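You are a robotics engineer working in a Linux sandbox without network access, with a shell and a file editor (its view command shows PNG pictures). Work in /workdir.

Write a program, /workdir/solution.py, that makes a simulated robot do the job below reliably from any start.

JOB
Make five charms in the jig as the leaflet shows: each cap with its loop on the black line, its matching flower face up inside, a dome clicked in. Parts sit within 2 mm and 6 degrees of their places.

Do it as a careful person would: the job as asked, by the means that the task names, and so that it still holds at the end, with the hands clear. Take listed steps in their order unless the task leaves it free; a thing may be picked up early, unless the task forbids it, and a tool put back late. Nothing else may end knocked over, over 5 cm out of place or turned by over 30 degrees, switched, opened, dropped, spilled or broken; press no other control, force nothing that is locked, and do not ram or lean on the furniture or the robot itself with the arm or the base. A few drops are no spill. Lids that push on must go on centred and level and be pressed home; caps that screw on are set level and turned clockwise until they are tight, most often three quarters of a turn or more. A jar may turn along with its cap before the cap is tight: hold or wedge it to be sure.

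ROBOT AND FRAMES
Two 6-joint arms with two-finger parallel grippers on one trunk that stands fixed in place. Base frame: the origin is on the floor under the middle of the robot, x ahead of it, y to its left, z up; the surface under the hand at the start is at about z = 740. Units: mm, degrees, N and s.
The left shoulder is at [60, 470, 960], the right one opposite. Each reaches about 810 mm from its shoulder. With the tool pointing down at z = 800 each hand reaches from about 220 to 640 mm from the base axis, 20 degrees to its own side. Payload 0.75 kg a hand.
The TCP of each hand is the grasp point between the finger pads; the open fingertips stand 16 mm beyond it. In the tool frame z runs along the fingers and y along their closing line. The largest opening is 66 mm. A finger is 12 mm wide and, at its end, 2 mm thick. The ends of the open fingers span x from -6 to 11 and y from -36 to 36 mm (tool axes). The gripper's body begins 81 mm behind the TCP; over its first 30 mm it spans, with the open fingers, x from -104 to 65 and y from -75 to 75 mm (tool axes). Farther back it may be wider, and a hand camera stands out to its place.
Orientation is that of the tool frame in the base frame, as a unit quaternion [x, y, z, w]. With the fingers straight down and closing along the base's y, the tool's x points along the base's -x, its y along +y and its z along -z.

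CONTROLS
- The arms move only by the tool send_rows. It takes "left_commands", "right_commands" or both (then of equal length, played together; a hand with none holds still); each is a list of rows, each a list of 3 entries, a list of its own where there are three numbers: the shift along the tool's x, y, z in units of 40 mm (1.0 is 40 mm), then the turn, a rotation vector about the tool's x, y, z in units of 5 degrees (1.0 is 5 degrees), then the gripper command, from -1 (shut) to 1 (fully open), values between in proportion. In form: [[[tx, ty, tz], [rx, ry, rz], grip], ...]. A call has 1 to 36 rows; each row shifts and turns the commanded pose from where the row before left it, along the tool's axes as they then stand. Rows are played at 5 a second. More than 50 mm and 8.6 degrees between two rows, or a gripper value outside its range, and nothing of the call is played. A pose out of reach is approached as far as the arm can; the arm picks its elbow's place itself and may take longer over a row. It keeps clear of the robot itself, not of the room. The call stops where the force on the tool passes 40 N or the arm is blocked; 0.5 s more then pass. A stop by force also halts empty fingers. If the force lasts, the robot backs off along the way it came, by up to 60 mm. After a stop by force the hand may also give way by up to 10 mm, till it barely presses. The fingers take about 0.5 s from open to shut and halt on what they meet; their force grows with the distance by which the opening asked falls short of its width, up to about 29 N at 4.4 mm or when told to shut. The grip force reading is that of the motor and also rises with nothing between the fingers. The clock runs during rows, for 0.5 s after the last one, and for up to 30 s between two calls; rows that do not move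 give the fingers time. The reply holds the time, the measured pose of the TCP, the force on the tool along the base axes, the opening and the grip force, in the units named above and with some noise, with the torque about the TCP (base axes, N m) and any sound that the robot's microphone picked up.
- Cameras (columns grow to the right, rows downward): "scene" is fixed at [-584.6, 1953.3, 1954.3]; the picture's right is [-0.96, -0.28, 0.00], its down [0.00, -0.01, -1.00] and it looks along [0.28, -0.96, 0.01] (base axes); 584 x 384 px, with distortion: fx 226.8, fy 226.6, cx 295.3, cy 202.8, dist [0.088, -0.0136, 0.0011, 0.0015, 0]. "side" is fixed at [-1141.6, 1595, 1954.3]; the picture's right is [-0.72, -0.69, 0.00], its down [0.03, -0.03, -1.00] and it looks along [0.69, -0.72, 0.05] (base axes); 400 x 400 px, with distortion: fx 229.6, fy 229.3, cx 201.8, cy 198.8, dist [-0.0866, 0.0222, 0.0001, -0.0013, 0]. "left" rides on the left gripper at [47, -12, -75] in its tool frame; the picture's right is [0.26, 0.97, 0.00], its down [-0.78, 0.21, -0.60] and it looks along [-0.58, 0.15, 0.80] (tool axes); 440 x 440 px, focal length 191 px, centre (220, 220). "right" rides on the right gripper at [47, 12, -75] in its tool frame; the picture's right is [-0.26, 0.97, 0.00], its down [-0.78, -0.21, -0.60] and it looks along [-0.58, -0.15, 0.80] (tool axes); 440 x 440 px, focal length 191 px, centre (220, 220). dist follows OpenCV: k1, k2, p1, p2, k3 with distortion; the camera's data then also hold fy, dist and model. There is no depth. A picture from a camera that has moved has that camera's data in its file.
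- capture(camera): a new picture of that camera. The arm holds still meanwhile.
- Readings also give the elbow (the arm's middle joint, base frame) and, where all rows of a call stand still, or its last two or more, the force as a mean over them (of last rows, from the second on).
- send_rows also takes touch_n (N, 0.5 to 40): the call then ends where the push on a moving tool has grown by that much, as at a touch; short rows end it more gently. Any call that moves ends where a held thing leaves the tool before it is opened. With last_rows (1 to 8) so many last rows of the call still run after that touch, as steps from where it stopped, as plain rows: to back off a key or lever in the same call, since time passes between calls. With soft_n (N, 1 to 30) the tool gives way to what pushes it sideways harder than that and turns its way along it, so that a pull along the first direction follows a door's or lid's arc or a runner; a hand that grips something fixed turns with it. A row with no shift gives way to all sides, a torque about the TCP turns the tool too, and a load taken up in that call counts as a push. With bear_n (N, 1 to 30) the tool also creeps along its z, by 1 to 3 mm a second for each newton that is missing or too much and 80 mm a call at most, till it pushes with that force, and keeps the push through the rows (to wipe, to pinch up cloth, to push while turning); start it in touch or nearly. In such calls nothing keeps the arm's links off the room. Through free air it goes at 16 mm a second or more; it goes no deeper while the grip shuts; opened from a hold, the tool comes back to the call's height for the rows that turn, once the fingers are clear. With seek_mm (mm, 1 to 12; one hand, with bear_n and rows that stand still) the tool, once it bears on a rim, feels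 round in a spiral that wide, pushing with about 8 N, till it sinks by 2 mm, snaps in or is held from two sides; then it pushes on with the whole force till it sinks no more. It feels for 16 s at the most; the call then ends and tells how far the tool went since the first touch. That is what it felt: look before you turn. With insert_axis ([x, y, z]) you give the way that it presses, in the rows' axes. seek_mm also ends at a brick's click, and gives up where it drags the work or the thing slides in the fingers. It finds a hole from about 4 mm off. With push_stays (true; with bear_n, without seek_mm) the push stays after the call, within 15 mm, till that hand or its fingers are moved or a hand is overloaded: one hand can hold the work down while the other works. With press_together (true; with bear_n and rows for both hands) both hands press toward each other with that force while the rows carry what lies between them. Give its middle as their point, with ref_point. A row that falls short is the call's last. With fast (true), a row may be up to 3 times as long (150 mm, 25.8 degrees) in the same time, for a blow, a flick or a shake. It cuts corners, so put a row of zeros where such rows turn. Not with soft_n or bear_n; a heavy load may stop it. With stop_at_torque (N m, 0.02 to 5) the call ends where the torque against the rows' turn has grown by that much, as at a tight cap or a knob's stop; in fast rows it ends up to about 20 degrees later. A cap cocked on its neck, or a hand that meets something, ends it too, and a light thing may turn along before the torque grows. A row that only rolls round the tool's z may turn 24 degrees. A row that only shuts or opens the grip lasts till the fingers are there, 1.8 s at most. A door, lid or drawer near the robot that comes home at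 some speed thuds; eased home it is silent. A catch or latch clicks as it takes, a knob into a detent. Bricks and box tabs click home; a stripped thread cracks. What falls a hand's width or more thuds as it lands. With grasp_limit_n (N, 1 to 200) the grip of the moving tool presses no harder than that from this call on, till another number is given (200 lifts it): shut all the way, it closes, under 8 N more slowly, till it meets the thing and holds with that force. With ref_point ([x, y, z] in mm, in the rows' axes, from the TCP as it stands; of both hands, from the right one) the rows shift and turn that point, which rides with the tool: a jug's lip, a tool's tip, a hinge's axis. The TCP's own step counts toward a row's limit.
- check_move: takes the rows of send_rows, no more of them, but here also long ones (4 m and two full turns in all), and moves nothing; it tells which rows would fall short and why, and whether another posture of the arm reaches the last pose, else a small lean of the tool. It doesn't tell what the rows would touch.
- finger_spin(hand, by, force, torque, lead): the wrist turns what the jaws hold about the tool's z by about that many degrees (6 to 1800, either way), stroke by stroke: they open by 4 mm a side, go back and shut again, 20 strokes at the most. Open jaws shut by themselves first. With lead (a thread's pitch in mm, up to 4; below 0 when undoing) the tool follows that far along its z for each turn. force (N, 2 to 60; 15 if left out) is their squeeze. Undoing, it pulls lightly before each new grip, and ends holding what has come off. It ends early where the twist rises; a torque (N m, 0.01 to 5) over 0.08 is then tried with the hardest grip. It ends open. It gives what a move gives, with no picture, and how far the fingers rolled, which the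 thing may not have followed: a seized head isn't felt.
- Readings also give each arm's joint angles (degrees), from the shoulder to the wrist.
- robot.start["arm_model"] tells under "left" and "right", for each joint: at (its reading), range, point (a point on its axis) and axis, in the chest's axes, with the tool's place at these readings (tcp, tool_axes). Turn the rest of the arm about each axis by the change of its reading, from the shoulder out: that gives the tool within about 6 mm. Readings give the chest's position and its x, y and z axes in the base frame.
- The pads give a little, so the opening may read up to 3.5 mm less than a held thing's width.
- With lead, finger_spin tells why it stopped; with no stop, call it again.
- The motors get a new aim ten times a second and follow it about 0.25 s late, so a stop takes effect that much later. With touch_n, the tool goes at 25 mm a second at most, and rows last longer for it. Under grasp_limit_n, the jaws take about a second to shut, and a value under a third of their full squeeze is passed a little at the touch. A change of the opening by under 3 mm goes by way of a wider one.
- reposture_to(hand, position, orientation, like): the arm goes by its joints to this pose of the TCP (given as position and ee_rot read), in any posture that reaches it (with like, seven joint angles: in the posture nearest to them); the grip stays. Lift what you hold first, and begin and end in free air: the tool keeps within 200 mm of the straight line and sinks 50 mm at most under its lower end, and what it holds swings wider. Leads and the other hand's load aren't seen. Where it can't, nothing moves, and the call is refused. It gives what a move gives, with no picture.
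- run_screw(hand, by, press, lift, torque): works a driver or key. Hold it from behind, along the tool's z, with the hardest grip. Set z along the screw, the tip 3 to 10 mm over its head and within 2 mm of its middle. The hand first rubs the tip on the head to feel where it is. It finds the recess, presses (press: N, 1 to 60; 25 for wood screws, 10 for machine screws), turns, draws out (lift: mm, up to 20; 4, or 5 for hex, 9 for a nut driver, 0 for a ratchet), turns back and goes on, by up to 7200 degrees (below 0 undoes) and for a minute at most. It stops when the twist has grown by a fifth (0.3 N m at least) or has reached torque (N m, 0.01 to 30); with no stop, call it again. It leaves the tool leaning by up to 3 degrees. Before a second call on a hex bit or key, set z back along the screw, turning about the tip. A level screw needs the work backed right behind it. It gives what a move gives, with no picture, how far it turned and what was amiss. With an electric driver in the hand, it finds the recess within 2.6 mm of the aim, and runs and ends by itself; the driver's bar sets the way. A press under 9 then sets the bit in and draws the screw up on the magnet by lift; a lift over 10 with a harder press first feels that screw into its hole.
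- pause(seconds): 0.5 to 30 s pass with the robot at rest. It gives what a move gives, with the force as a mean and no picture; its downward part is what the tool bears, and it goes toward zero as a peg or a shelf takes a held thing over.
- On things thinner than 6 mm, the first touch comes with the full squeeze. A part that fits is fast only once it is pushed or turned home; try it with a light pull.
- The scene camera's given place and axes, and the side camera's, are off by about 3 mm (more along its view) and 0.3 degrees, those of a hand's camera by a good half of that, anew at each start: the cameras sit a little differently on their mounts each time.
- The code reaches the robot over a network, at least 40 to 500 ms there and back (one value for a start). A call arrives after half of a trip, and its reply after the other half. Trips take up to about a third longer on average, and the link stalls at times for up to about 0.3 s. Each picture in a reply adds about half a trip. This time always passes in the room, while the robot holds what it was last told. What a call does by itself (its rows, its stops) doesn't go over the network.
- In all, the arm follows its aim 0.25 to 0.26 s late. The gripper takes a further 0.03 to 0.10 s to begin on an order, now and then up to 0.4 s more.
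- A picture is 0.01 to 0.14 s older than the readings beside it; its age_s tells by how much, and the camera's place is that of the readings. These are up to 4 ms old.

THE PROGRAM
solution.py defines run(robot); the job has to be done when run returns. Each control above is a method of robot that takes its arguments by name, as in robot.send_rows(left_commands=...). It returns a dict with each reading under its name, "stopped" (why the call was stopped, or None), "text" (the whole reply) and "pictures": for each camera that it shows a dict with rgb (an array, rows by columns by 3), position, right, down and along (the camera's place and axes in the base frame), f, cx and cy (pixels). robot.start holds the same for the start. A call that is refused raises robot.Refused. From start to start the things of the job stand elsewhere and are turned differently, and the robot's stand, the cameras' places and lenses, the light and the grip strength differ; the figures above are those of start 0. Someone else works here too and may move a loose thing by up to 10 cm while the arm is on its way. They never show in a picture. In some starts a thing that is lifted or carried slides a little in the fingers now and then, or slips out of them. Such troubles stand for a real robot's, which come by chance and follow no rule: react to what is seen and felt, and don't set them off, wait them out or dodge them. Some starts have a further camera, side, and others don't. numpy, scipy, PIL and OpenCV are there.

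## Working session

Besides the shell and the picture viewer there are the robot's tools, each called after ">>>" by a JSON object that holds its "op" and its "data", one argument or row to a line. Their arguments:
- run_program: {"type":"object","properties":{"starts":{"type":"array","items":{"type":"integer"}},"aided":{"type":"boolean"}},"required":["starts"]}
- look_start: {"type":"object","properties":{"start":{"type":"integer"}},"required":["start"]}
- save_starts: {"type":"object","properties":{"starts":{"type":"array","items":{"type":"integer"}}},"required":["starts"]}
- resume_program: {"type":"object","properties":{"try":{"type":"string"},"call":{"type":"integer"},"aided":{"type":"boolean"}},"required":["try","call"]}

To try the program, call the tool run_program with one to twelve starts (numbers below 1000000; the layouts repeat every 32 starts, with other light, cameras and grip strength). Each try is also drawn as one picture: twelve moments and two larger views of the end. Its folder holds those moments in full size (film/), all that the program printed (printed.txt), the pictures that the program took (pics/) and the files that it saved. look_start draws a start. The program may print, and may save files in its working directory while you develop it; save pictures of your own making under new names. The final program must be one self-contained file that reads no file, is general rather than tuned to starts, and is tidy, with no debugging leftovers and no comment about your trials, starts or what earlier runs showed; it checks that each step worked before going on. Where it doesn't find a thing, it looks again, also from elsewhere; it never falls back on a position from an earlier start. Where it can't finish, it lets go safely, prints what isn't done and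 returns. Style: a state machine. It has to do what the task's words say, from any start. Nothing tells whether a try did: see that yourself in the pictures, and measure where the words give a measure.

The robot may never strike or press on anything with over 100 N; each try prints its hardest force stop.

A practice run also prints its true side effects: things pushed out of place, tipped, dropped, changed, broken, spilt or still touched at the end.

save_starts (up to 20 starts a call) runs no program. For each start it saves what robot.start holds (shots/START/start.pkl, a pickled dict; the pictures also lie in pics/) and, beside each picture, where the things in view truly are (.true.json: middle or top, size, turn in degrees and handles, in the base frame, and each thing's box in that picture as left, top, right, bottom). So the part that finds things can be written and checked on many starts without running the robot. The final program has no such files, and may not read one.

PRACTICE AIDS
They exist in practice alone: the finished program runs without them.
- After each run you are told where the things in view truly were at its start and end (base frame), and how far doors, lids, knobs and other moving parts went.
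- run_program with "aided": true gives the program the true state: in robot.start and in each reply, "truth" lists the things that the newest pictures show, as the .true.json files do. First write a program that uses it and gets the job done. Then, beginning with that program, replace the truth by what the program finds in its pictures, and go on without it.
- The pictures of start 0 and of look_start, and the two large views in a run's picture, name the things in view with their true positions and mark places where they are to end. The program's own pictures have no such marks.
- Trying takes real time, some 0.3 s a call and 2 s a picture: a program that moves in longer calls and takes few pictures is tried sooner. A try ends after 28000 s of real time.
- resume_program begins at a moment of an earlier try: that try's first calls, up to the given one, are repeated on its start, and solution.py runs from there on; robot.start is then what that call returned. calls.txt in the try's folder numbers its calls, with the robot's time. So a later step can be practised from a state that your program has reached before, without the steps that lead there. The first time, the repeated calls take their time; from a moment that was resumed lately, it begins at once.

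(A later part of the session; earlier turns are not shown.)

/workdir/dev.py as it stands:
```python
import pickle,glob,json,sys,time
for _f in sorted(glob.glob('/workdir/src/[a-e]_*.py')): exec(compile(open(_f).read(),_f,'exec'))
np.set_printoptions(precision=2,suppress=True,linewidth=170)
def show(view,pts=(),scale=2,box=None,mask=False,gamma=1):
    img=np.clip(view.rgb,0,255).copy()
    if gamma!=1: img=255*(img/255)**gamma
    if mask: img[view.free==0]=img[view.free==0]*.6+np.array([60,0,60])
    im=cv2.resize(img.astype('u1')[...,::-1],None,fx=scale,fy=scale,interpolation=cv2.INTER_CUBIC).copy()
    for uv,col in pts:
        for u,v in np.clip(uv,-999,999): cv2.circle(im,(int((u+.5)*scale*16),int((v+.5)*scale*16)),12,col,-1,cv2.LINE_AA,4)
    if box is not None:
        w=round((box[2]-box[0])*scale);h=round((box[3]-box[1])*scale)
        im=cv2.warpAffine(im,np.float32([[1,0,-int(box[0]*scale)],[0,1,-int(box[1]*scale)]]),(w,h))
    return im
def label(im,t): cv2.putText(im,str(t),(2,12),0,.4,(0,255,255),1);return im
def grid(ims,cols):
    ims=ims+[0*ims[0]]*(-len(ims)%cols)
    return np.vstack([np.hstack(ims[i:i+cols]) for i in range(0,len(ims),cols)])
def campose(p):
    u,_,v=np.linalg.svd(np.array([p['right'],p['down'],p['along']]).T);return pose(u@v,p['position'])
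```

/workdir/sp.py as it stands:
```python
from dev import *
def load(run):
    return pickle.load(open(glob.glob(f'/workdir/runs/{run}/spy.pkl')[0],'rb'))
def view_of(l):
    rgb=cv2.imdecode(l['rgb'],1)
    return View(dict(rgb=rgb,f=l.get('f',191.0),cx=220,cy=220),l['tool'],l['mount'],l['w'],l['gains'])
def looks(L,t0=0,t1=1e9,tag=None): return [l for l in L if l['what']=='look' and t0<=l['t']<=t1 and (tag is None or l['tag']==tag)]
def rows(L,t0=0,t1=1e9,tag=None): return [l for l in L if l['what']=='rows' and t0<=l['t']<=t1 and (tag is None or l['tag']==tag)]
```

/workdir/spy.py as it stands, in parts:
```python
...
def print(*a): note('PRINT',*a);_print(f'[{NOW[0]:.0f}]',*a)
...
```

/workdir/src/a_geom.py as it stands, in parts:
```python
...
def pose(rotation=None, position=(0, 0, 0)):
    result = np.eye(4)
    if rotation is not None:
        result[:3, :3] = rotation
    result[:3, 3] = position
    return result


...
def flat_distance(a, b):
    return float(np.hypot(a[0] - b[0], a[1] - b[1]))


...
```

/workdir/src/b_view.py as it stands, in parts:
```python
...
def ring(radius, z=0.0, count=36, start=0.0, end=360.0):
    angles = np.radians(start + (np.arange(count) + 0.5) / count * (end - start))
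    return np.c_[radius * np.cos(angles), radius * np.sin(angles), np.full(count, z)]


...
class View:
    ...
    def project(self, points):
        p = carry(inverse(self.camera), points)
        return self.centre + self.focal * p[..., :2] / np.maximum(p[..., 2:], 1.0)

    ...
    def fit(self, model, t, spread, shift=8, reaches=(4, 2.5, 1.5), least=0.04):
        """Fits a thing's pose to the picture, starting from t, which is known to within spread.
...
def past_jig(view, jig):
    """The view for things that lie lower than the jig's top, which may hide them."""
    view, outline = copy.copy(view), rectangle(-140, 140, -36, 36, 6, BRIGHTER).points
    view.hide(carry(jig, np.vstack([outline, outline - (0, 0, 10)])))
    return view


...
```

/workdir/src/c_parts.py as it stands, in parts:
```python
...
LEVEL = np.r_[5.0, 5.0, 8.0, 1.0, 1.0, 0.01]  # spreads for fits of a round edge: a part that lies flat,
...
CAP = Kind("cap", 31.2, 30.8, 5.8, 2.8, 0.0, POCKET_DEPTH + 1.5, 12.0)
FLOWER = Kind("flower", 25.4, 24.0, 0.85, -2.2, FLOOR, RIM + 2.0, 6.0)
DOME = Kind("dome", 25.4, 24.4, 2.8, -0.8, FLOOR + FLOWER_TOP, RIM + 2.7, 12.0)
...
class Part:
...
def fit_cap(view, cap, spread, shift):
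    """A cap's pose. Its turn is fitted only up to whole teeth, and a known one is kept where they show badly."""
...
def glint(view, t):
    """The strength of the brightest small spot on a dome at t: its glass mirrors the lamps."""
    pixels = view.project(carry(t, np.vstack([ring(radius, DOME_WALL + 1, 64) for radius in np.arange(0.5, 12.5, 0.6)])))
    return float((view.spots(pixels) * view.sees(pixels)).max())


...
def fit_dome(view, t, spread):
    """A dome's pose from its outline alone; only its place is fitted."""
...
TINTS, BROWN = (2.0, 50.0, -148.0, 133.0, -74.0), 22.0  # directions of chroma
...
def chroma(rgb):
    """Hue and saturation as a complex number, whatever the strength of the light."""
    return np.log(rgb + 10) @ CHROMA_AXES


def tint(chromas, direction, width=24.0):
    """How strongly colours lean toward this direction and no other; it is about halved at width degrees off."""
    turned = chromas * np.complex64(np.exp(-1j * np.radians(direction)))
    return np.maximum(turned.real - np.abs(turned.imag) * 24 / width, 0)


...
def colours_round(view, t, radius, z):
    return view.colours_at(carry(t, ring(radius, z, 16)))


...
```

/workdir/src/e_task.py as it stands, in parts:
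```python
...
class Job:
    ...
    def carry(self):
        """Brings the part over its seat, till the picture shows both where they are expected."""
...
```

>>> {"op": "run_program", "data": {
  "starts": [192,193,194,196,198,201,205,206,208,211,212,214],
  "aided": true
}}

```text
start 192: the program ran to its end; ended at 805 s after 498 calls; force stops 0; side effects: none; picture: runs/024_start192/film.png
truly, at the start (base frame, mm): charm jig middle [405.0, 74.0, 759.0], turned 180.0 degrees; red charm cap middle [538.0, 182.0, 760.0], turned -55.0 degrees; red flower disc middle [580.0, -85.0, 758.0], turned 90.0 degrees; yellow charm cap middle [468.0, 164.0, 760.0], turned -110.0 degrees; yellow flower disc middle [580.0, 95.0, 758.0], turned 160.0 degrees; blue charm cap middle [537.0, 247.0, 760.0], turned -140.0 degrees; blue flower disc middle [580.0, -145.0, 758.0], turned -130.0 degrees; green charm cap middle [468.0, 290.0, 760.0], turned -75.0 degrees; green flower disc middle [580.0, -25.0, 758.0], turned -60.0 degrees; purple charm cap middle [467.0, 230.0, 760.0], turned -30.0 degrees; charms project board middle [540.0, -25.0, 748.0], turned -90.0 degrees; charm leaflet middle [781.0, -40.0, 873.0], turned -92.0 degrees
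truly, at the end (base frame, mm): charm jig middle [405.0, 74.0, 759.0], turned 179.0 degrees; red charm cap middle [508.0, 68.0, 775.0], turned 177.0 degrees; red flower disc middle [508.0, 72.0, 775.0], turned 85.0 degrees; yellow charm cap middle [456.0, 68.0, 772.0], turned 179.0 degrees; yellow flower disc middle [456.0, 72.0, 772.0], turned 174.0 degrees; blue charm cap middle [404.0, 69.0, 769.0], turned 179.0 degrees; blue flower disc middle [405.0, 72.0, 769.0], turned -117.0 degrees; green charm cap middle [352.0, 70.0, 766.0], turned 179.0 degrees; green flower disc middle [352.0, 73.0, 765.0], turned -10.0 degrees; purple charm cap middle [300.0, 70.0, 763.0], turned 180.0 degrees; purple flower disc middle [300.0, 73.0, 762.0], turned -125.0 degrees; glass dome middle [508.0, 72.0, 780.0], turned 132.0 degrees; glass dome middle [404.0, 73.0, 774.0], turned -107.0 degrees; glass dome middle [300.0, 74.0, 768.0], turned 0.0 degrees; glass dome middle [456.0, 72.0, 777.0], turned 136.0 degrees; glass dome middle [352.0, 73.0, 771.0], turned 120.0 degrees
[188] Red dome: the fingers missed it.
[588] Yellow cap: its loop is 4 degrees off the line.
[805] All five charms are made.
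sim 805.2 real 1494 cpu 31 calls 371 looks 127

start 193: the program ran to its end; ended at 909 s after 490 calls; force stops 0; side effects: none; picture: runs/024_start193/film.png
truly, at the start (base frame, mm): charm jig middle [483.0, -25.0, 760.0], turned -90.0 degrees; red charm cap middle [538.0, 182.0, 760.0], turned -55.0 degrees; red flower disc middle [580.0, -85.0, 758.0], turned 90.0 degrees; yellow charm cap middle [468.0, 164.0, 760.0], turned -110.0 degrees; yellow flower disc middle [580.0, 95.0, 758.0], turned 160.0 degrees; blue charm cap middle [537.0, 247.0, 760.0], turned -140.0 degrees; blue flower disc middle [580.0, -145.0, 758.0], turned -130.0 degrees; green charm cap middle [468.0, 290.0, 760.0], turned -75.0 degrees; purple charm cap middle [467.0, 230.0, 760.0], turned -30.0 degrees; purple flower disc middle [580.0, 35.0, 758.0], turned 10.0 degrees; charms project board middle [540.0, -25.0, 748.0], turned -90.0 degrees
truly, at the end (base frame, mm): charm jig middle [483.0, -25.0, 760.0], turned -90.0 degrees; red charm cap middle [488.0, 79.0, 770.0], turned -90.0 degrees; red flower disc middle [485.0, 79.0, 769.0], turned 120.0 degrees; yellow charm cap middle [488.0, 27.0, 770.0], turned -90.0 degrees; yellow flower disc middle [484.0, 26.0, 769.0], turned 163.0 degrees; blue charm cap middle [488.0, -26.0, 770.0], turned -90.0 degrees; blue flower disc middle [485.0, -25.0, 769.0], turned -132.0 degrees; green charm cap middle [488.0, -78.0, 770.0], turned -90.0 degrees; green flower disc middle [485.0, -78.0, 769.0], turned -87.0 degrees; purple charm cap middle [488.0, -129.0, 770.0], turned -90.0 degrees; purple flower disc middle [485.0, -129.0, 769.0], turned -81.0 degrees; glass dome middle [484.0, 79.0, 775.0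], turned 150.0 degrees; glass dome middle [485.0, -26.0, 775.0], turned 149.0 degrees; glass dome middle [485.0, -129.0, 775.0], turned 90.0 degrees; glass dome middle [484.0, 27.0, 775.0], turned -167.0 degrees; glass dome middle [485.0, -78.0, 775.0], turned 106.0 degrees
[909] All five charms are made.
sim 908.8 real 1667 cpu 31 calls 365 looks 125

start 194: the program ran to its end; ended at 858 s after 494 calls; force stops 0; side effects: none; picture: runs/024_start194/film.png
truly, at the start (base frame, mm): charm jig middle [386.0, -41.0, 757.0], turned 101.0 degrees; red charm cap middle [538.0, 182.0, 760.0], turned -55.0 degrees; yellow charm cap middle [468.0, 164.0, 760.0], turned -110.0 degrees; yellow flower disc middle [580.0, 95.0, 758.0], turned 160.0 degrees; blue charm cap middle [537.0, 248.0, 760.0], turned -140.0 degrees; blue flower disc middle [580.0, -145.0, 758.0], turned -130.0 degrees; green charm cap middle [468.0, 290.0, 760.0], turned -75.0 degrees; purple charm cap middle [467.0, 230.0, 760.0], turned -30.0 degrees; purple flower disc middle [580.0, 35.0, 758.0], turned 10.0 degrees; charms project board middle [540.0, -25.0, 748.0], turned -90.0 degrees
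truly, at the end (base frame, mm): charm jig middle [386.0, -41.0, 757.0], turned 101.0 degrees; red charm cap middle [399.0, -145.0, 768.0], turned 101.0 degrees; red flower disc middle [403.0, -144.0, 768.0], turned -19.0 degrees; yellow charm cap middle [390.0, -93.0, 767.0], turned 101.0 degrees; yellow flower disc middle [393.0, -93.0, 767.0], turned 133.0 degrees; blue charm cap middle [380.0, -43.0, 766.0], turned 102.0 degrees; blue flower disc middle [383.0, -42.0, 766.0], turned -118.0 degrees; green charm cap middle [370.0, 8.0, 765.0], turned 102.0 degrees; green flower disc middle [373.0, 8.0, 765.0], turned 14.0 degrees; purple charm cap middle [359.0, 60.0, 764.0], turned 101.0 degrees; purple flower disc middle [362.0, 60.0, 764.0], turned -112.0 degrees; glass dome middle [402.0, -144.0, 773.0], turned 86.0 degrees; glass dome middle [382.0, -42.0, 771.0], turned 86.0 degrees; glass dome middle [362.0, 60.0, 769.0], turned -168.0 degrees; glass dome middle [392.0, -93.0, 772.0], turned 86.0 degrees; glass dome middle [372.0, 9.0, 770.0], turned 116.0 degrees
[339] Blue cap: the left arm was stopped in row 15 (left hand): the held thing left the tool; the commanded pose is now the measured one.
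[751] Purple dome: it isn't where it was seen.
[760] Purple dome: it isn't where it was seen.
[858] All five charms are made.
sim 857.8 real 1592 cpu 38 calls 361 looks 133

start 196: the program ran to its end; ended at 694 s after 446 calls; force stops 0; side effects: none; picture: runs/024_start196/film.png
truly, at the start (base frame, mm): charm jig middle [397.0, -9.0, 759.0], turned -157.0 degrees; red charm cap middle [538.0, 182.0, 760.0], turned -55.0 degrees; red flower disc middle [580.0, -85.0, 758.0], turned 90.0 degrees; yellow charm cap middle [468.0, 164.0, 760.0], turned -110.0 degrees; yellow flower disc middle [580.0, 95.0, 758.0], turned 160.0 degrees; blue charm cap middle [537.0, 247.0, 760.0], turned -140.0 degrees; blue flower disc middle [580.0, -145.0, 758.0], turned -130.0 degrees; green charm cap middle [468.0, 290.0, 760.0], turned -75.0 degrees; green flower disc middle [580.0, -25.0, 758.0], turned -60.0 degrees; purple charm cap middle [467.0, 230.0, 760.0], turned -30.0 degrees; purple flower disc middle [580.0, 35.0, 758.0], turned 10.0 degrees; charms project board middle [540.0, -25.0, 748.0], turned -90.0 degrees
truly, at the end (base frame, mm): charm jig middle [397.0, -9.0, 759.0], turned -157.0 degrees; red charm cap middle [493.0, 27.0, 774.0], turned -158.0 degrees; red flower disc middle [492.0, 30.0, 773.0], turned 109.0 degrees; yellow charm cap middle [446.0, 6.0, 771.0], turned -157.0 degrees; yellow flower disc middle [444.0, 8.0, 771.0], turned 123.0 degrees; blue charm cap middle [398.0, -15.0, 769.0], turned -157.0 degrees; blue flower disc middle [396.0, -11.0, 768.0], turned -115.0 degrees; green charm cap middle [350.0, -35.0, 766.0], turned -157.0 degrees; green flower disc middle [349.0, -32.0, 766.0], turned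 39.0 degrees; purple charm cap middle [302.0, -55.0, 763.0], turned -159.0 degrees; purple flower disc middle [301.0, -52.0, 763.0], turned -55.0 degrees; glass dome middle [492.0, 30.0, 779.0], turned -143.0 degrees; glass dome middle [396.0, -11.0, 773.0], turned 96.0 degrees; glass dome middle [301.0, -52.0, 768.0], turned 82.0 degrees; glass dome middle [444.0, 9.0, 776.0], turned 113.0 degrees; glass dome middle [349.0, -32.0, 771.0], turned 98.0 degrees
[560] Blue cap: its loop is 5 degrees off the line.
[694] All five charms are made.
sim 693.8 real 1394 cpu 34 calls 326 looks 120

start 198: the program ran to its end; ended at 740 s after 470 calls; force stops 0; side effects: none; picture: runs/024_start198/film.png
truly, at the start (base frame, mm): charm jig middle [399.0, 1.0, 759.0], turned 178.0 degrees; red charm cap middle [538.0, 182.0, 760.0], turned -55.0 degrees; red flower disc middle [580.0, -85.0, 758.0], turned 90.0 degrees; yellow charm cap middle [468.0, 164.0, 760.0], turned -110.0 degrees; yellow flower disc middle [580.0, 95.0, 758.0], turned 160.0 degrees; blue charm cap middle [537.0, 248.0, 760.0], turned -140.0 degrees; blue flower disc middle [580.0, -145.0, 758.0], turned -130.0 degrees; green charm cap middle [468.0, 290.0, 760.0], turned -75.0 degrees; purple charm cap middle [467.0, 230.0, 760.0], turned -30.0 degrees; purple flower disc middle [580.0, 35.0, 758.0], turned 10.0 degrees; charms project board middle [540.0, -25.0, 748.0], turned -90.0 degrees
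truly, at the end (base frame, mm): charm jig middle [398.0, 1.0, 759.0], turned 178.0 degrees; blue charm cap middle [398.0, -4.0, 769.0], turned 178.0 degrees; blue flower disc middle [398.0, -1.0, 768.0], turned -117.0 degrees; green charm cap middle [345.0, -3.0, 766.0], turned 178.0 degrees; green flower disc middle [345.0, 1.0, 765.0], turned 28.0 degrees; purple charm cap middle [293.0, 0.0, 763.0], turned 178.0 degrees; purple flower disc middle [293.0, 3.0, 762.0], turned -96.0 degrees; teal t-shirt middle [560.0, -528.0, 776.0], its own corners (two of the hem, then the upper outer ends) [[555.0, -449.0, 745.0], [563.0, -521.0, 745.0], [461.0, -577.0, 745.0], [636.0, -473.0, 745.0]], the middle of its top edge [536.0, -612.0, 749.0], 20% lying open; shirt basket middle [550.0, -524.0, 765.0], turned -180.0 degrees; charms project board middle [540.0, -25.0, 748.0], turned -90.0 degrees
[569] Yellow cap: its loop is 4 degrees off the line.
[740] All five charms are made.
sim 739.9 real 1421 cpu 33 calls 347 looks 123

start 201: the program ran to its end; ended at 770 s after 500 calls; force stops 0; side effects: none; picture: runs/024_start201/film.png
truly, at the start (base frame, mm): charm jig middle [483.0, -75.0, 760.0], turned -90.0 degrees; red charm cap middle [538.0, 132.0, 760.0], turned -55.0 degrees; yellow charm cap middle [468.0, 114.0, 760.0], turned -110.0 degrees; yellow flower disc middle [580.0, 45.0, 758.0], turned 160.0 degrees; blue charm cap middle [537.0, 197.0, 760.0], turned -140.0 degrees; green charm cap middle [468.0, 240.0, 760.0], turned -75.0 degrees; green flower disc middle [580.0, -75.0, 758.0], turned -60.0 degrees; purple charm cap middle [467.0, 180.0, 760.0], turned -30.0 degrees; purple flower disc middle [580.0, -15.0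, 758.0], turned 10.0 degrees; glass dome middle [465.0, -265.0, 761.0], turned 90.0 degrees; glass dome middle [465.0, -327.0, 761.0], turned 90.0 degrees; glass dome middle [465.0, -389.0, 761.0], turned 90.0 degrees; glass dome middle [535.0, -280.0, 761.0], turned 90.0 degrees; teal t-shirt middle [559.0, -578.0, 776.0], its own corners (two of the hem, then the upper outer ends) [[555.0, -499.0, 745.0], [563.0, -571.0, 745.0], [461.0, -627.0, 745.0], [636.0, -523.0, 745.0]], the middle of its top edge [536.0, -662.0, 749.0], 20% lying open; shirt basket middle [550.0, -575.0, 765.0], turned -180.0 degrees; charms project board middle [540.0, -75.0, 748.0], turned -90.0 degrees
truly, at the end (base frame, mm): charm jig middle [483.0, -75.0, 760.0], turned -90.0 degrees; red charm cap middle [488.0, 30.0, 770.0], turned -90.0 degrees; red flower disc middle [485.0, 29.0, 769.0], turned 122.0 degrees; yellow charm cap middle [488.0, -23.0, 770.0], turned -91.0 degrees; yellow flower disc middle [485.0, -23.0, 769.0], turned 172.0 degrees; blue charm cap middle [488.0, -75.0, 770.0], turned -91.0 degrees; blue flower disc middle [485.0, -75.0, 769.0], turned -139.0 degrees; green charm cap middle [488.0, -127.0, 770.0], turned -92.0 degrees; green flower disc middle [484.0, -127.0, 769.0], turned -91.0 degrees; purple charm cap middle [488.0, -180.0, 770.0], turned -90.0 degrees; purple flower disc middle [485.0, -180.0, 769.0], turned 86.0 degrees; glass dome middle [485.0, 30.0, 775.0], turned -122.0 degrees; glass dome middle [484.0, -75.0, 775.0], turned 106.0 degrees; glass dome middle [484.0, -127.0, 775.0], turned 91.0 degrees; glass dome middle [484.0, -23.0, 775.0], turned 88.0 degrees; glass dome middle [485.0, -179.0, 775.0], turned 91.0 degrees
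[690] Purple dome: it isn't where it was seen.
[770] All five charms are made.
sim 770.0 real 1580 cpu 35 calls 374 looks 126

start 205: the program ran to its end; ended at 840 s after 521 calls; force stops 0; side effects: none; picture: runs/024_start205/film.png
truly, at the start (base frame, mm): charm jig middle [436.0, -80.0, 760.0], turned 76.0 degrees; red charm cap middle [538.0, 132.0, 760.0], turned -55.0 degrees; red flower disc middle [580.0, -135.0, 758.0], turned 90.0 degrees; yellow charm cap middle [468.0, 114.0, 760.0], turned -110.0 degrees; yellow flower disc middle [580.0, 45.0, 758.0], turned 160.0 degrees; blue charm cap middle [537.0, 197.0, 760.0], turned -140.0 degrees; blue flower disc middle [580.0, -195.0, 758.0], turned -130.0 degrees; green charm cap middle [468.0, 240.0, 760.0], turned -75.0 degrees; green flower disc middle [580.0, -75.0, 758.0], turned -60.0 degrees; purple charm cap middle [467.0, 180.0, 760.0], turned -30.0 degrees; purple flower disc middle [580.0, -15.0, 758.0], turned 10.0 degrees; glass dome middle [465.0, -265.0, 761.0], turned 90.0 degrees; charms project board middle [540.0, -75.0, 748.0], turned -90.0 degrees; teal t-shirt middle [559.0, -578.0, 776.0], its own corners (two of the hem, then the upper outer ends) [[555.0, -499.0, 745.0], [563.0, -571.0, 745.0], [461.0, -627.0, 745.0], [636.0, -523.0, 745.0]], the middle of its top edge [536.0, -662.0, 749.0], 20% lying open; shirt basket middle [550.0, -575.0, 765.0], turned -180.0 degrees
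truly, at the end (base frame, mm): charm jig middle [436.0, -81.0, 760.0], turned 76.0 degrees; red charm cap middle [406.0, -180.0, 770.0], turned 75.0 degrees; red flower disc middle [410.0, -181.0, 769.0], turned 60.0 degrees; yellow charm cap middle [418.0, -130.0, 770.0], turned 76.0 degrees; yellow flower disc middle [422.0, -132.0, 769.0], turned 162.0 degrees; blue charm cap middle [431.0, -80.0, 770.0], turned 75.0 degrees; blue flower disc middle [433.0, -80.0, 769.0], turned -129.0 degrees; green flower disc middle [447.0, -31.0, 769.0], turned -58.0 degrees; purple flower disc middle [459.0, 20.0, 769.0], turned -3.0 degrees; glass dome middle [409.0, -181.0, 775.0], turned 91.0 degrees; glass dome middle [434.0, -81.0, 775.0], turned 91.0 degrees; charms project board middle [540.0, -75.0, 748.0], turned -90.0 degrees; teal t-shirt middle [559.0, -578.0, 776.0], its own corners (two of the hem, then the upper outer ends) [[555.0, -499.0, 745.0], [563.0, -571.0, 745.0], [461.0, -627.0, 745.0], [636.0, -523.0, 745.0]], the middle of its top edge [536.0, -662.0, 749.0], 20% lying open; shirt basket middle [550.0, -575.0, 765.0], turned -180.0 degrees
[725] Purple dome: it isn't where it was seen.
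[747] Purple dome: it lies out of reach.
[755] Purple dome: it isn't where it was seen.
[840] All five charms are made.
sim 839.6 real 1666 cpu 42 calls 381 looks 140

start 206: the program ran to its end; ended at 1110 s after 518 calls; force stops 0; side effects: none; picture: runs/024_start206/film.png
truly, at the start (base frame, mm): charm jig middle [386.0, -42.0, 758.0], turned 43.0 degrees; red charm cap middle [538.0, 132.0, 760.0], turned -55.0 degrees; yellow charm cap middle [468.0, 114.0, 760.0], turned -110.0 degrees; yellow flower disc middle [580.0, 45.0, 758.0], turned 160.0 degrees; blue charm cap middle [537.0, 197.0, 760.0], turned -140.0 degrees; blue flower disc middle [580.0, -195.0, 758.0], turned -130.0 degrees; purple charm cap middle [467.0, 180.0, 760.0], turned -30.0 degrees; purple flower disc middle [580.0, -15.0, 758.0], turned 10.0 degrees; glass dome middle [465.0, -265.0, 761.0], turned 90.0 degrees; charms project board middle [540.0, -75.0, 748.0], turned -90.0 degrees; teal t-shirt middle [559.0, -578.0, 776.0], its own corners (two of the hem, then the upper outer ends) [[555.0, -499.0, 745.0], [563.0, -571.0, 745.0], [461.0, -627.0, 745.0], [636.0, -523.0, 745.0]], the middle of its top edge [536.0, -662.0, 749.0], 20% lying open; shirt basket middle [550.0, -575.0, 765.0], turned -180.0 degrees
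truly, at the end (base frame, mm): charm jig middle [386.0, -42.0, 758.0], turned 43.0 degrees; red charm cap middle [304.0, -108.0, 763.0], turned 45.0 degrees; red flower disc middle [306.0, -110.0, 763.0], turned -151.0 degrees; yellow charm cap middle [343.0, -73.0, 766.0], turned 42.0 degrees; yellow flower disc middle [344.0, -76.0, 765.0], turned 113.0 degrees; blue charm cap middle [381.0, -38.0, 768.0], turned 45.0 degrees; blue flower disc middle [382.0, -40.0, 767.0], turned -116.0 degrees; glass dome middle [306.0, -111.0, 768.0], turned 84.0 degrees; teal t-shirt middle [559.0, -578.0, 776.0], its own corners (two of the hem, then the upper outer ends) [[555.0, -499.0, 745.0], [563.0, -571.0, 745.0], [461.0, -627.0, 745.0], [636.0, -523.0, 745.0]], the middle of its top edge [536.0, -662.0, 749.0], 20% lying open; charms project board middle [540.0, -75.0, 748.0], turned -90.0 degrees; shirt basket middle [550.0, -575.0, 765.0], turned -180.0 degrees
[142] Red cap: it isn't where it was seen.
[807] Blue cap: its loop is 5 degrees off the line.
[889] Purple dome: it isn't where it was seen.
[928] Purple dome: it isn't where it was seen.
[968] Purple dome: it isn't where it was seen.
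[987] Purple dome: it isn't where it was seen.
[1008] Purple dome: it isn't where it was seen.
[1026] Purple dome: it isn't where it was seen.
[1048] Purple dome: it isn't where it was seen.
[1066] Purple dome: it isn't where it was seen.
[1084] Purple dome: it isn't where it was seen.
[1110] Not done: the dome of the purple charm.
sim 1109.7 real 1878 cpu 40 calls 374 looks 144

start 208: the program ran to its end; ended at 844 s after 513 calls; force stops 0; side effects: none; picture: runs/024_start208/film.png
truly, at the start (base frame, mm): charm jig middle [371.0, -93.0, 756.0], turned 79.0 degrees; red charm cap middle [538.0, 132.0, 760.0], turned -55.0 degrees; red flower disc middle [580.0, -135.0, 758.0], turned 90.0 degrees; yellow charm cap middle [468.0, 114.0, 760.0], turned -110.0 degrees; yellow flower disc middle [580.0, 45.0, 758.0], turned 160.0 degrees; blue charm cap middle [537.0, 198.0, 760.0], turned -140.0 degrees; blue flower disc middle [580.0, -195.0, 758.0], turned -130.0 degrees; green flower disc middle [580.0, -75.0, 758.0], turned -60.0 degrees; purple charm cap middle [467.0, 180.0, 760.0], turned -30.0 degrees; purple flower disc middle [580.0, -15.0, 758.0], turned 10.0 degrees; charms project board middle [540.0, -75.0, 748.0], turned -90.0 degrees
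truly, at the end (base frame, mm): charm jig middle [371.0, -93.0, 756.0], turned 79.0 degrees; red charm cap middle [344.0, -195.0, 764.0], turned 77.0 degrees; red flower disc middle [347.0, -195.0, 764.0], turned -12.0 degrees; yellow charm cap middle [354.0, -143.0, 765.0], turned 79.0 degrees; yellow flower disc middle [357.0, -144.0, 764.0], turned 110.0 degrees; blue charm cap middle [365.0, -93.0, 765.0], turned 76.0 degrees; blue flower disc middle [368.0, -93.0, 765.0], turned -127.0 degrees; green flower disc middle [378.0, -42.0, 766.0], turned 1.0 degrees; purple charm cap middle [385.0, 9.0, 767.0], turned 78.0 degrees; purple flower disc middle [388.0, 8.0, 767.0], turned 103.0 degrees; glass dome middle [347.0, -195.0, 769.0], turned 92.0 degrees; glass dome middle [357.0, -144.0, 770.0], turned 94.0 degrees; glass dome middle [388.0, 8.0, 772.0], turned 138.0 degrees; charms project board middle [540.0, -75.0, 748.0], turned -90.0 degrees; teal t-shirt middle [560.0, -578.0, 776.0], its own corners (two of the hem, then the upper outer ends) [[555.0, -499.0, 745.0], [563.0, -571.0, 745.0], [461.0, -627.0, 745.0], [636.0, -523.0, 745.0]], the middle of its top edge [536.0, -662.0, 749.0], 20% lying open; shirt basket middle [550.0, -574.0, 765.0], turned -180.0 degrees
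[844] All five charms are made.
sim 843.9 real 1586 cpu 43 calls 384 looks 129

start 211: the program ran to its end; ended at 772 s after 482 calls; force stops 0; side effects: none; picture: runs/024_start211/film.png
truly, at the start (base frame, mm): charm jig middle [422.0, -12.0, 760.0], turned 117.0 degrees; red charm cap middle [538.0, 182.0, 760.0], turned -55.0 degrees; yellow charm cap middle [468.0, 164.0, 760.0], turned -110.0 degrees; yellow flower disc middle [580.0, 95.0, 758.0], turned 160.0 degrees; blue charm cap middle [537.0, 248.0, 760.0], turned -140.0 degrees; blue flower disc middle [580.0, -145.0, 758.0], turned -130.0 degrees; green charm cap middle [468.0, 290.0, 760.0], turned -75.0 degrees; purple charm cap middle [467.0, 230.0, 760.0], turned -30.0 degrees; purple flower disc middle [580.0, 35.0, 758.0], turned 10.0 degrees; charms project board middle [540.0, -25.0, 748.0], turned -90.0 degrees; teal t-shirt middle [560.0, -528.0, 776.0], its own corners (two of the hem, then the upper outer ends) [[555.0, -449.0, 745.0], [563.0, -521.0, 745.0], [461.0, -577.0, 745.0], [636.0, -473.0, 745.0]], the middle of its top edge [536.0, -612.0, 749.0], 20% lying open
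truly, at the end (base frame, mm): charm jig middle [422.0, -12.0, 760.0], turned 117.0 degrees; red charm cap middle [464.0, -107.0, 770.0], turned 117.0 degrees; red flower disc middle [467.0, -105.0, 769.0], turned 130.0 degrees; yellow charm cap middle [440.0, -61.0, 770.0], turned 117.0 degrees; yellow flower disc middle [444.0, -59.0, 769.0], turned 141.0 degrees; blue charm cap middle [417.0, -15.0, 770.0], turned 116.0 degrees; blue flower disc middle [420.0, -13.0, 769.0], turned -115.0 degrees; green charm cap middle [393.0, 32.0, 770.0], turned 118.0 degrees; green flower disc middle [397.0, 34.0, 769.0], turned -17.0 degrees; purple charm cap middle [369.0, 79.0, 770.0], turned 118.0 degrees; purple flower disc middle [373.0, 80.0, 769.0], turned -96.0 degrees; glass dome middle [467.0, -106.0, 775.0], turned 87.0 degrees; glass dome middle [420.0, -13.0, 775.0], turned 88.0 degrees; glass dome middle [372.0, 80.0, 775.0], turned -91.0 degrees; glass dome middle [443.0, -59.0, 775.0], turned 102.0 degrees; glass dome middle [396.0, 34.0, 775.0], turned 160.0 degrees
[772] All five charms are made.
sim 771.9 real 1510 cpu 30 calls 362 looks 120

start 212: the program ran to its end; ended at 799 s after 470 calls; force stops 0; side effects: none; picture: runs/024_start212/film.png
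truly, at the start (base frame, mm): charm jig middle [427.0, -45.0, 760.0], turned 91.0 degrees; red charm cap middle [538.0, 182.0, 760.0], turned -55.0 degrees; yellow charm cap middle [468.0, 164.0, 760.0], turned -110.0 degrees; yellow flower disc middle [580.0, 95.0, 758.0], turned 160.0 degrees; blue charm cap middle [537.0, 247.0, 760.0], turned -140.0 degrees; blue flower disc middle [580.0, -145.0, 758.0], turned -130.0 degrees; green charm cap middle [468.0, 290.0, 760.0], turned -75.0 degrees; purple charm cap middle [467.0, 230.0, 760.0], turned -30.0 degrees; purple flower disc middle [580.0, 35.0, 758.0], turned 10.0 degrees; glass dome middle [465.0, -215.0, 761.0], turned 90.0 degrees; charms project board middle [540.0, -25.0, 748.0], turned -90.0 degrees; teal t-shirt middle [559.0, -528.0, 776.0], its own corners (two of the hem, then the upper outer ends) [[555.0, -449.0, 745.0], [563.0, -521.0, 745.0], [461.0, -577.0, 745.0], [636.0, -473.0, 745.0]], the middle of its top edge [536.0, -612.0, 749.0], 20% lying open; shirt basket middle [550.0, -525.0, 765.0], turned -180.0 degrees
truly, at the end (base frame, mm): charm jig middle [427.0, -45.0, 760.0], turned 91.0 degrees; red charm cap middle [423.0, -150.0, 770.0], turned 91.0 degrees; red flower disc middle [426.0, -150.0, 769.0], turned 60.0 degrees; blue charm cap middle [422.0, -46.0, 770.0], turned 92.0 degrees; blue flower disc middle [425.0, -46.0, 769.0], turned -128.0 degrees; green charm cap middle [421.0, 6.0, 770.0], turned 91.0 degrees; green flower disc middle [424.0, 7.0, 769.0], turned -71.0 degrees; purple charm cap middle [420.0, 59.0, 770.0], turned 91.0 degrees; purple flower disc middle [423.0, 59.0, 769.0], turned -63.0 degrees; glass dome middle [426.0, -150.0, 775.0], turned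 91.0 degrees; glass dome middle [423.0, 59.0, 775.0], turned -104.0 degrees; glass dome middle [425.0, -46.0, 775.0], turned 93.0 degrees; glass dome middle [424.0, 6.0, 775.0], turned 120.0 degrees; teal t-shirt middle [559.0, -528.0, 776.0], its own corners (two of the hem, then the upper outer ends) [[555.0, -449.0, 745.0], [563.0, -521.0, 745.0], [461.0, -577.0, 745.0], [636.0, -473.0, 745.0]], the middle of its top edge [536.0, -612.0, 749.0], 20% lying open; shirt basket middle [550.0, -525.0, 765.0], turned -180.0 degrees; charms project board middle [540.0, -25.0, 748.0], turned -90.0 degrees
[799] All five charms are made.
sim 798.8 real 1473 cpu 36 calls 346 looks 124

start 214: the program ran to its end; ended at 715 s after 442 calls; force stops 0; side effects: none; picture: runs/024_start214/film.png
truly, at the start (base frame, mm): charm jig middle [377.0, -37.0, 757.0], turned -71.0 degrees; red charm cap middle [538.0, 182.0, 760.0], turned -55.0 degrees; red flower disc middle [580.0, -85.0, 758.0], turned 90.0 degrees; yellow charm cap middle [468.0, 164.0, 760.0], turned -110.0 degrees; yellow flower disc middle [580.0, 95.0, 758.0], turned 160.0 degrees; blue charm cap middle [537.0, 248.0, 760.0], turned -140.0 degrees; blue flower disc middle [580.0, -145.0, 758.0], turned -130.0 degrees; green flower disc middle [580.0, -25.0, 758.0], turned -60.0 degrees; purple charm cap middle [467.0, 230.0, 760.0], turned -30.0 degrees; purple flower disc middle [580.0, 35.0, 758.0], turned 10.0 degrees; glass dome middle [465.0, -215.0, 761.0], turned 90.0 degrees; charms project board middle [540.0, -25.0, 748.0], turned -90.0 degrees
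truly, at the end (base frame, mm): charm jig middle [377.0, -38.0, 757.0], turned -71.0 degrees; red charm cap middle [348.0, 63.0, 765.0], turned -71.0 degrees; red flower disc middle [344.0, 62.0, 764.0], turned 156.0 degrees; yellow charm cap middle [365.0, 14.0, 766.0], turned -70.0 degrees; yellow flower disc middle [362.0, 13.0, 765.0], turned 108.0 degrees; blue charm cap middle [381.0, -36.0, 767.0], turned -72.0 degrees; blue flower disc middle [378.0, -37.0, 766.0], turned -113.0 degrees; green charm cap middle [398.0, -85.0, 768.0], turned -72.0 degrees; green flower disc middle [394.0, -86.0, 768.0], turned 49.0 degrees; purple charm cap middle [414.0, -134.0, 770.0], turned -70.0 degrees; purple flower disc middle [411.0, -136.0, 769.0], turned -33.0 degrees; glass dome middle [344.0, 62.0, 769.0], turned 109.0 degrees; glass dome middle [377.0, -37.0, 771.0], turned 93.0 degrees; glass dome middle [411.0, -136.0, 774.0], turned 94.0 degrees; glass dome middle [361.0, 13.0, 770.0], turned 139.0 degrees; glass dome middle [394.0, -86.0, 773.0], turned 95.0 degrees
[715] All five charms are made.
sim 714.8 real 1345 cpu 27 calls 333 looks 109
```

```bash
cd /workdir && cp -r src src_024 && cat > t_pd.py <<'E'
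from sp import *
ims=[]
for r,t0,t1 in [a.split(',') for a in sys.argv[1:]]:
    L=load(r);N=[l['t'] for l in L if l['what']=='note' and "isn't where" in l['text'] and float(t0)<=l['t']<=float(t1)]
    for t in N:
        l=looks(L,t-.1,t+.1)[-1];v=view_of(l);p=l['part'];k={'cap':CAP,'flower':FLOWER,'dome':DOME}[l['kind']]
        x=min([x for x in l['truth'] if l['kind'][:3] in x[0]],key=lambda x:flat_distance(x[1],p[:3,3]),default=None)
        part=Part(k,l['pocket'],p);w=past_jig(v,l['jig']);f=w.fit(post_model,p,LEVEL,10,(3,2,1.5,1.5),.02) if k is DOME else fit_cap(w,part,LEVEL,10)
        post, beside = (colours_round(v, f.pose, radius, 0) for radius in (5.0, 17.0))
        print(r,t,p[:3,3].round(),x,'fit',f.pose[:3,3].round(),round(f.support,2),'brown',np.sort(tint(chroma(post), BROWN))[2].round(2),np.sort(tint(chroma(beside), BROWN))[-4].round(2),np.sort(np.abs(chroma(post)))[-3].round(2),(np.median(post)/np.median(beside)).round(2),round(fit_dome(w,f.pose,np.r_[0.6, 0.6, 1.5]).support,2),round(glint(w,f.pose),2))
        uv=v.project(carry(p,ring(8.8,0,24)));c=uv.mean(0);ims.append(label(show(v,[(uv,(0,255,0)),(v.project(carry(f.pose,ring(8.8,0,24))),(0,0,255))],2.5,(c[0]-60,c[1]-60,c[0]+60,c[1]+60)),f"{r[4:]} {t:.0f}"))
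cv2.imwrite('v/a.png',grid(ims,5))
E
python3 t_pd.py 024_start194,0,2000 024_start201,0,2000 024_start205,0,2000 024_start206,0,1030
```

```text
024_start194 751.1 [ 536. -223.  756.] None fit [ 534. -223.  758.] 1.0 brown 0.42 0.0 0.49 0.59 0.33 0.06
024_start194 760.0 [ 534. -224.  759.] None fit [ 534. -223.  758.] 1.0 brown 0.43 0.0 0.49 0.58 0.4 0.06
024_start201 690.2 [ 473. -260.  759.] ('glass dome', [485.0, 30.0, 775.0], -122.0, 0) fit [ 473. -260.  762.] 1.0 brown 0.25 0.0 0.43 0.66 0.32 -0.01
024_start205 725.2 [ 737. -211.  754.] ('glass dome', [409.0, -181.0, 775.0], 91.0, 0) fit [ 737. -211.  754.] 0.0 brown 0.05 0.13 0.16 0.83 0.15 0.01
024_start205 754.7 [ 738. -242.  754.] ('glass dome', [409.0, -181.0, 775.0], 91.0, 0) fit [ 738. -242.  754.] 0.0 brown 0.04 0.12 0.14 1.05 0.2 0.03
024_start206 141.6 [372.  78. 739.] ('red charm cap', [301.0, 45.0, 743.0], -60.0, 0) fit [372.  78. 739.] 0.0 brown 0.26 0.29 0.4 1.01 0.09 0.02
024_start206 889.3 [ 534. -281.  756.] ('glass dome', [306.0, -111.0, 768.0], 84.0, 3) fit [ 536. -282.  758.] 1.0 brown 0.12 0.0 0.2 0.79 0.29 0.09
024_start206 928.0 [ 466. -325.  760.] ('glass dome', [465.0, -389.0, 761.0], 90.0, 0) fit [ 466. -328.  758.] 1.0 brown 0.08 0.0 0.14 0.87 0.26 0.08
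024_start206 968.5 [ 465. -389.  756.] ('glass dome', [465.0, -389.0, 761.0], 90.0, 0) fit [ 465. -390.  757.] 0.81 brown 0.03 0.0 0.08 0.94 0.61 0.79
024_start206 986.7 [ 465. -389.  755.] ('glass dome', [465.0, -389.0, 761.0], 90.0, 0) fit [ 466. -390.  758.] 0.81 brown 0.04 0.0 0.1 0.88 0.64 0.85
024_start206 1007.9 [ 465. -389.  756.] ('glass dome', [465.0, -389.0, 761.0], 90.0, 0) fit [ 466. -390.  757.] 0.81 brown 0.03 0.0 0.08 0.94 0.63 0.78
024_start206 1026.5 [ 464. -389.  757.] ('glass dome', [465.0, -389.0, 761.0], 90.0, 0) fit [ 466. -391.  759.] 0.81 brown 0.04 0.0 0.1 0.88 0.65 0.88
```

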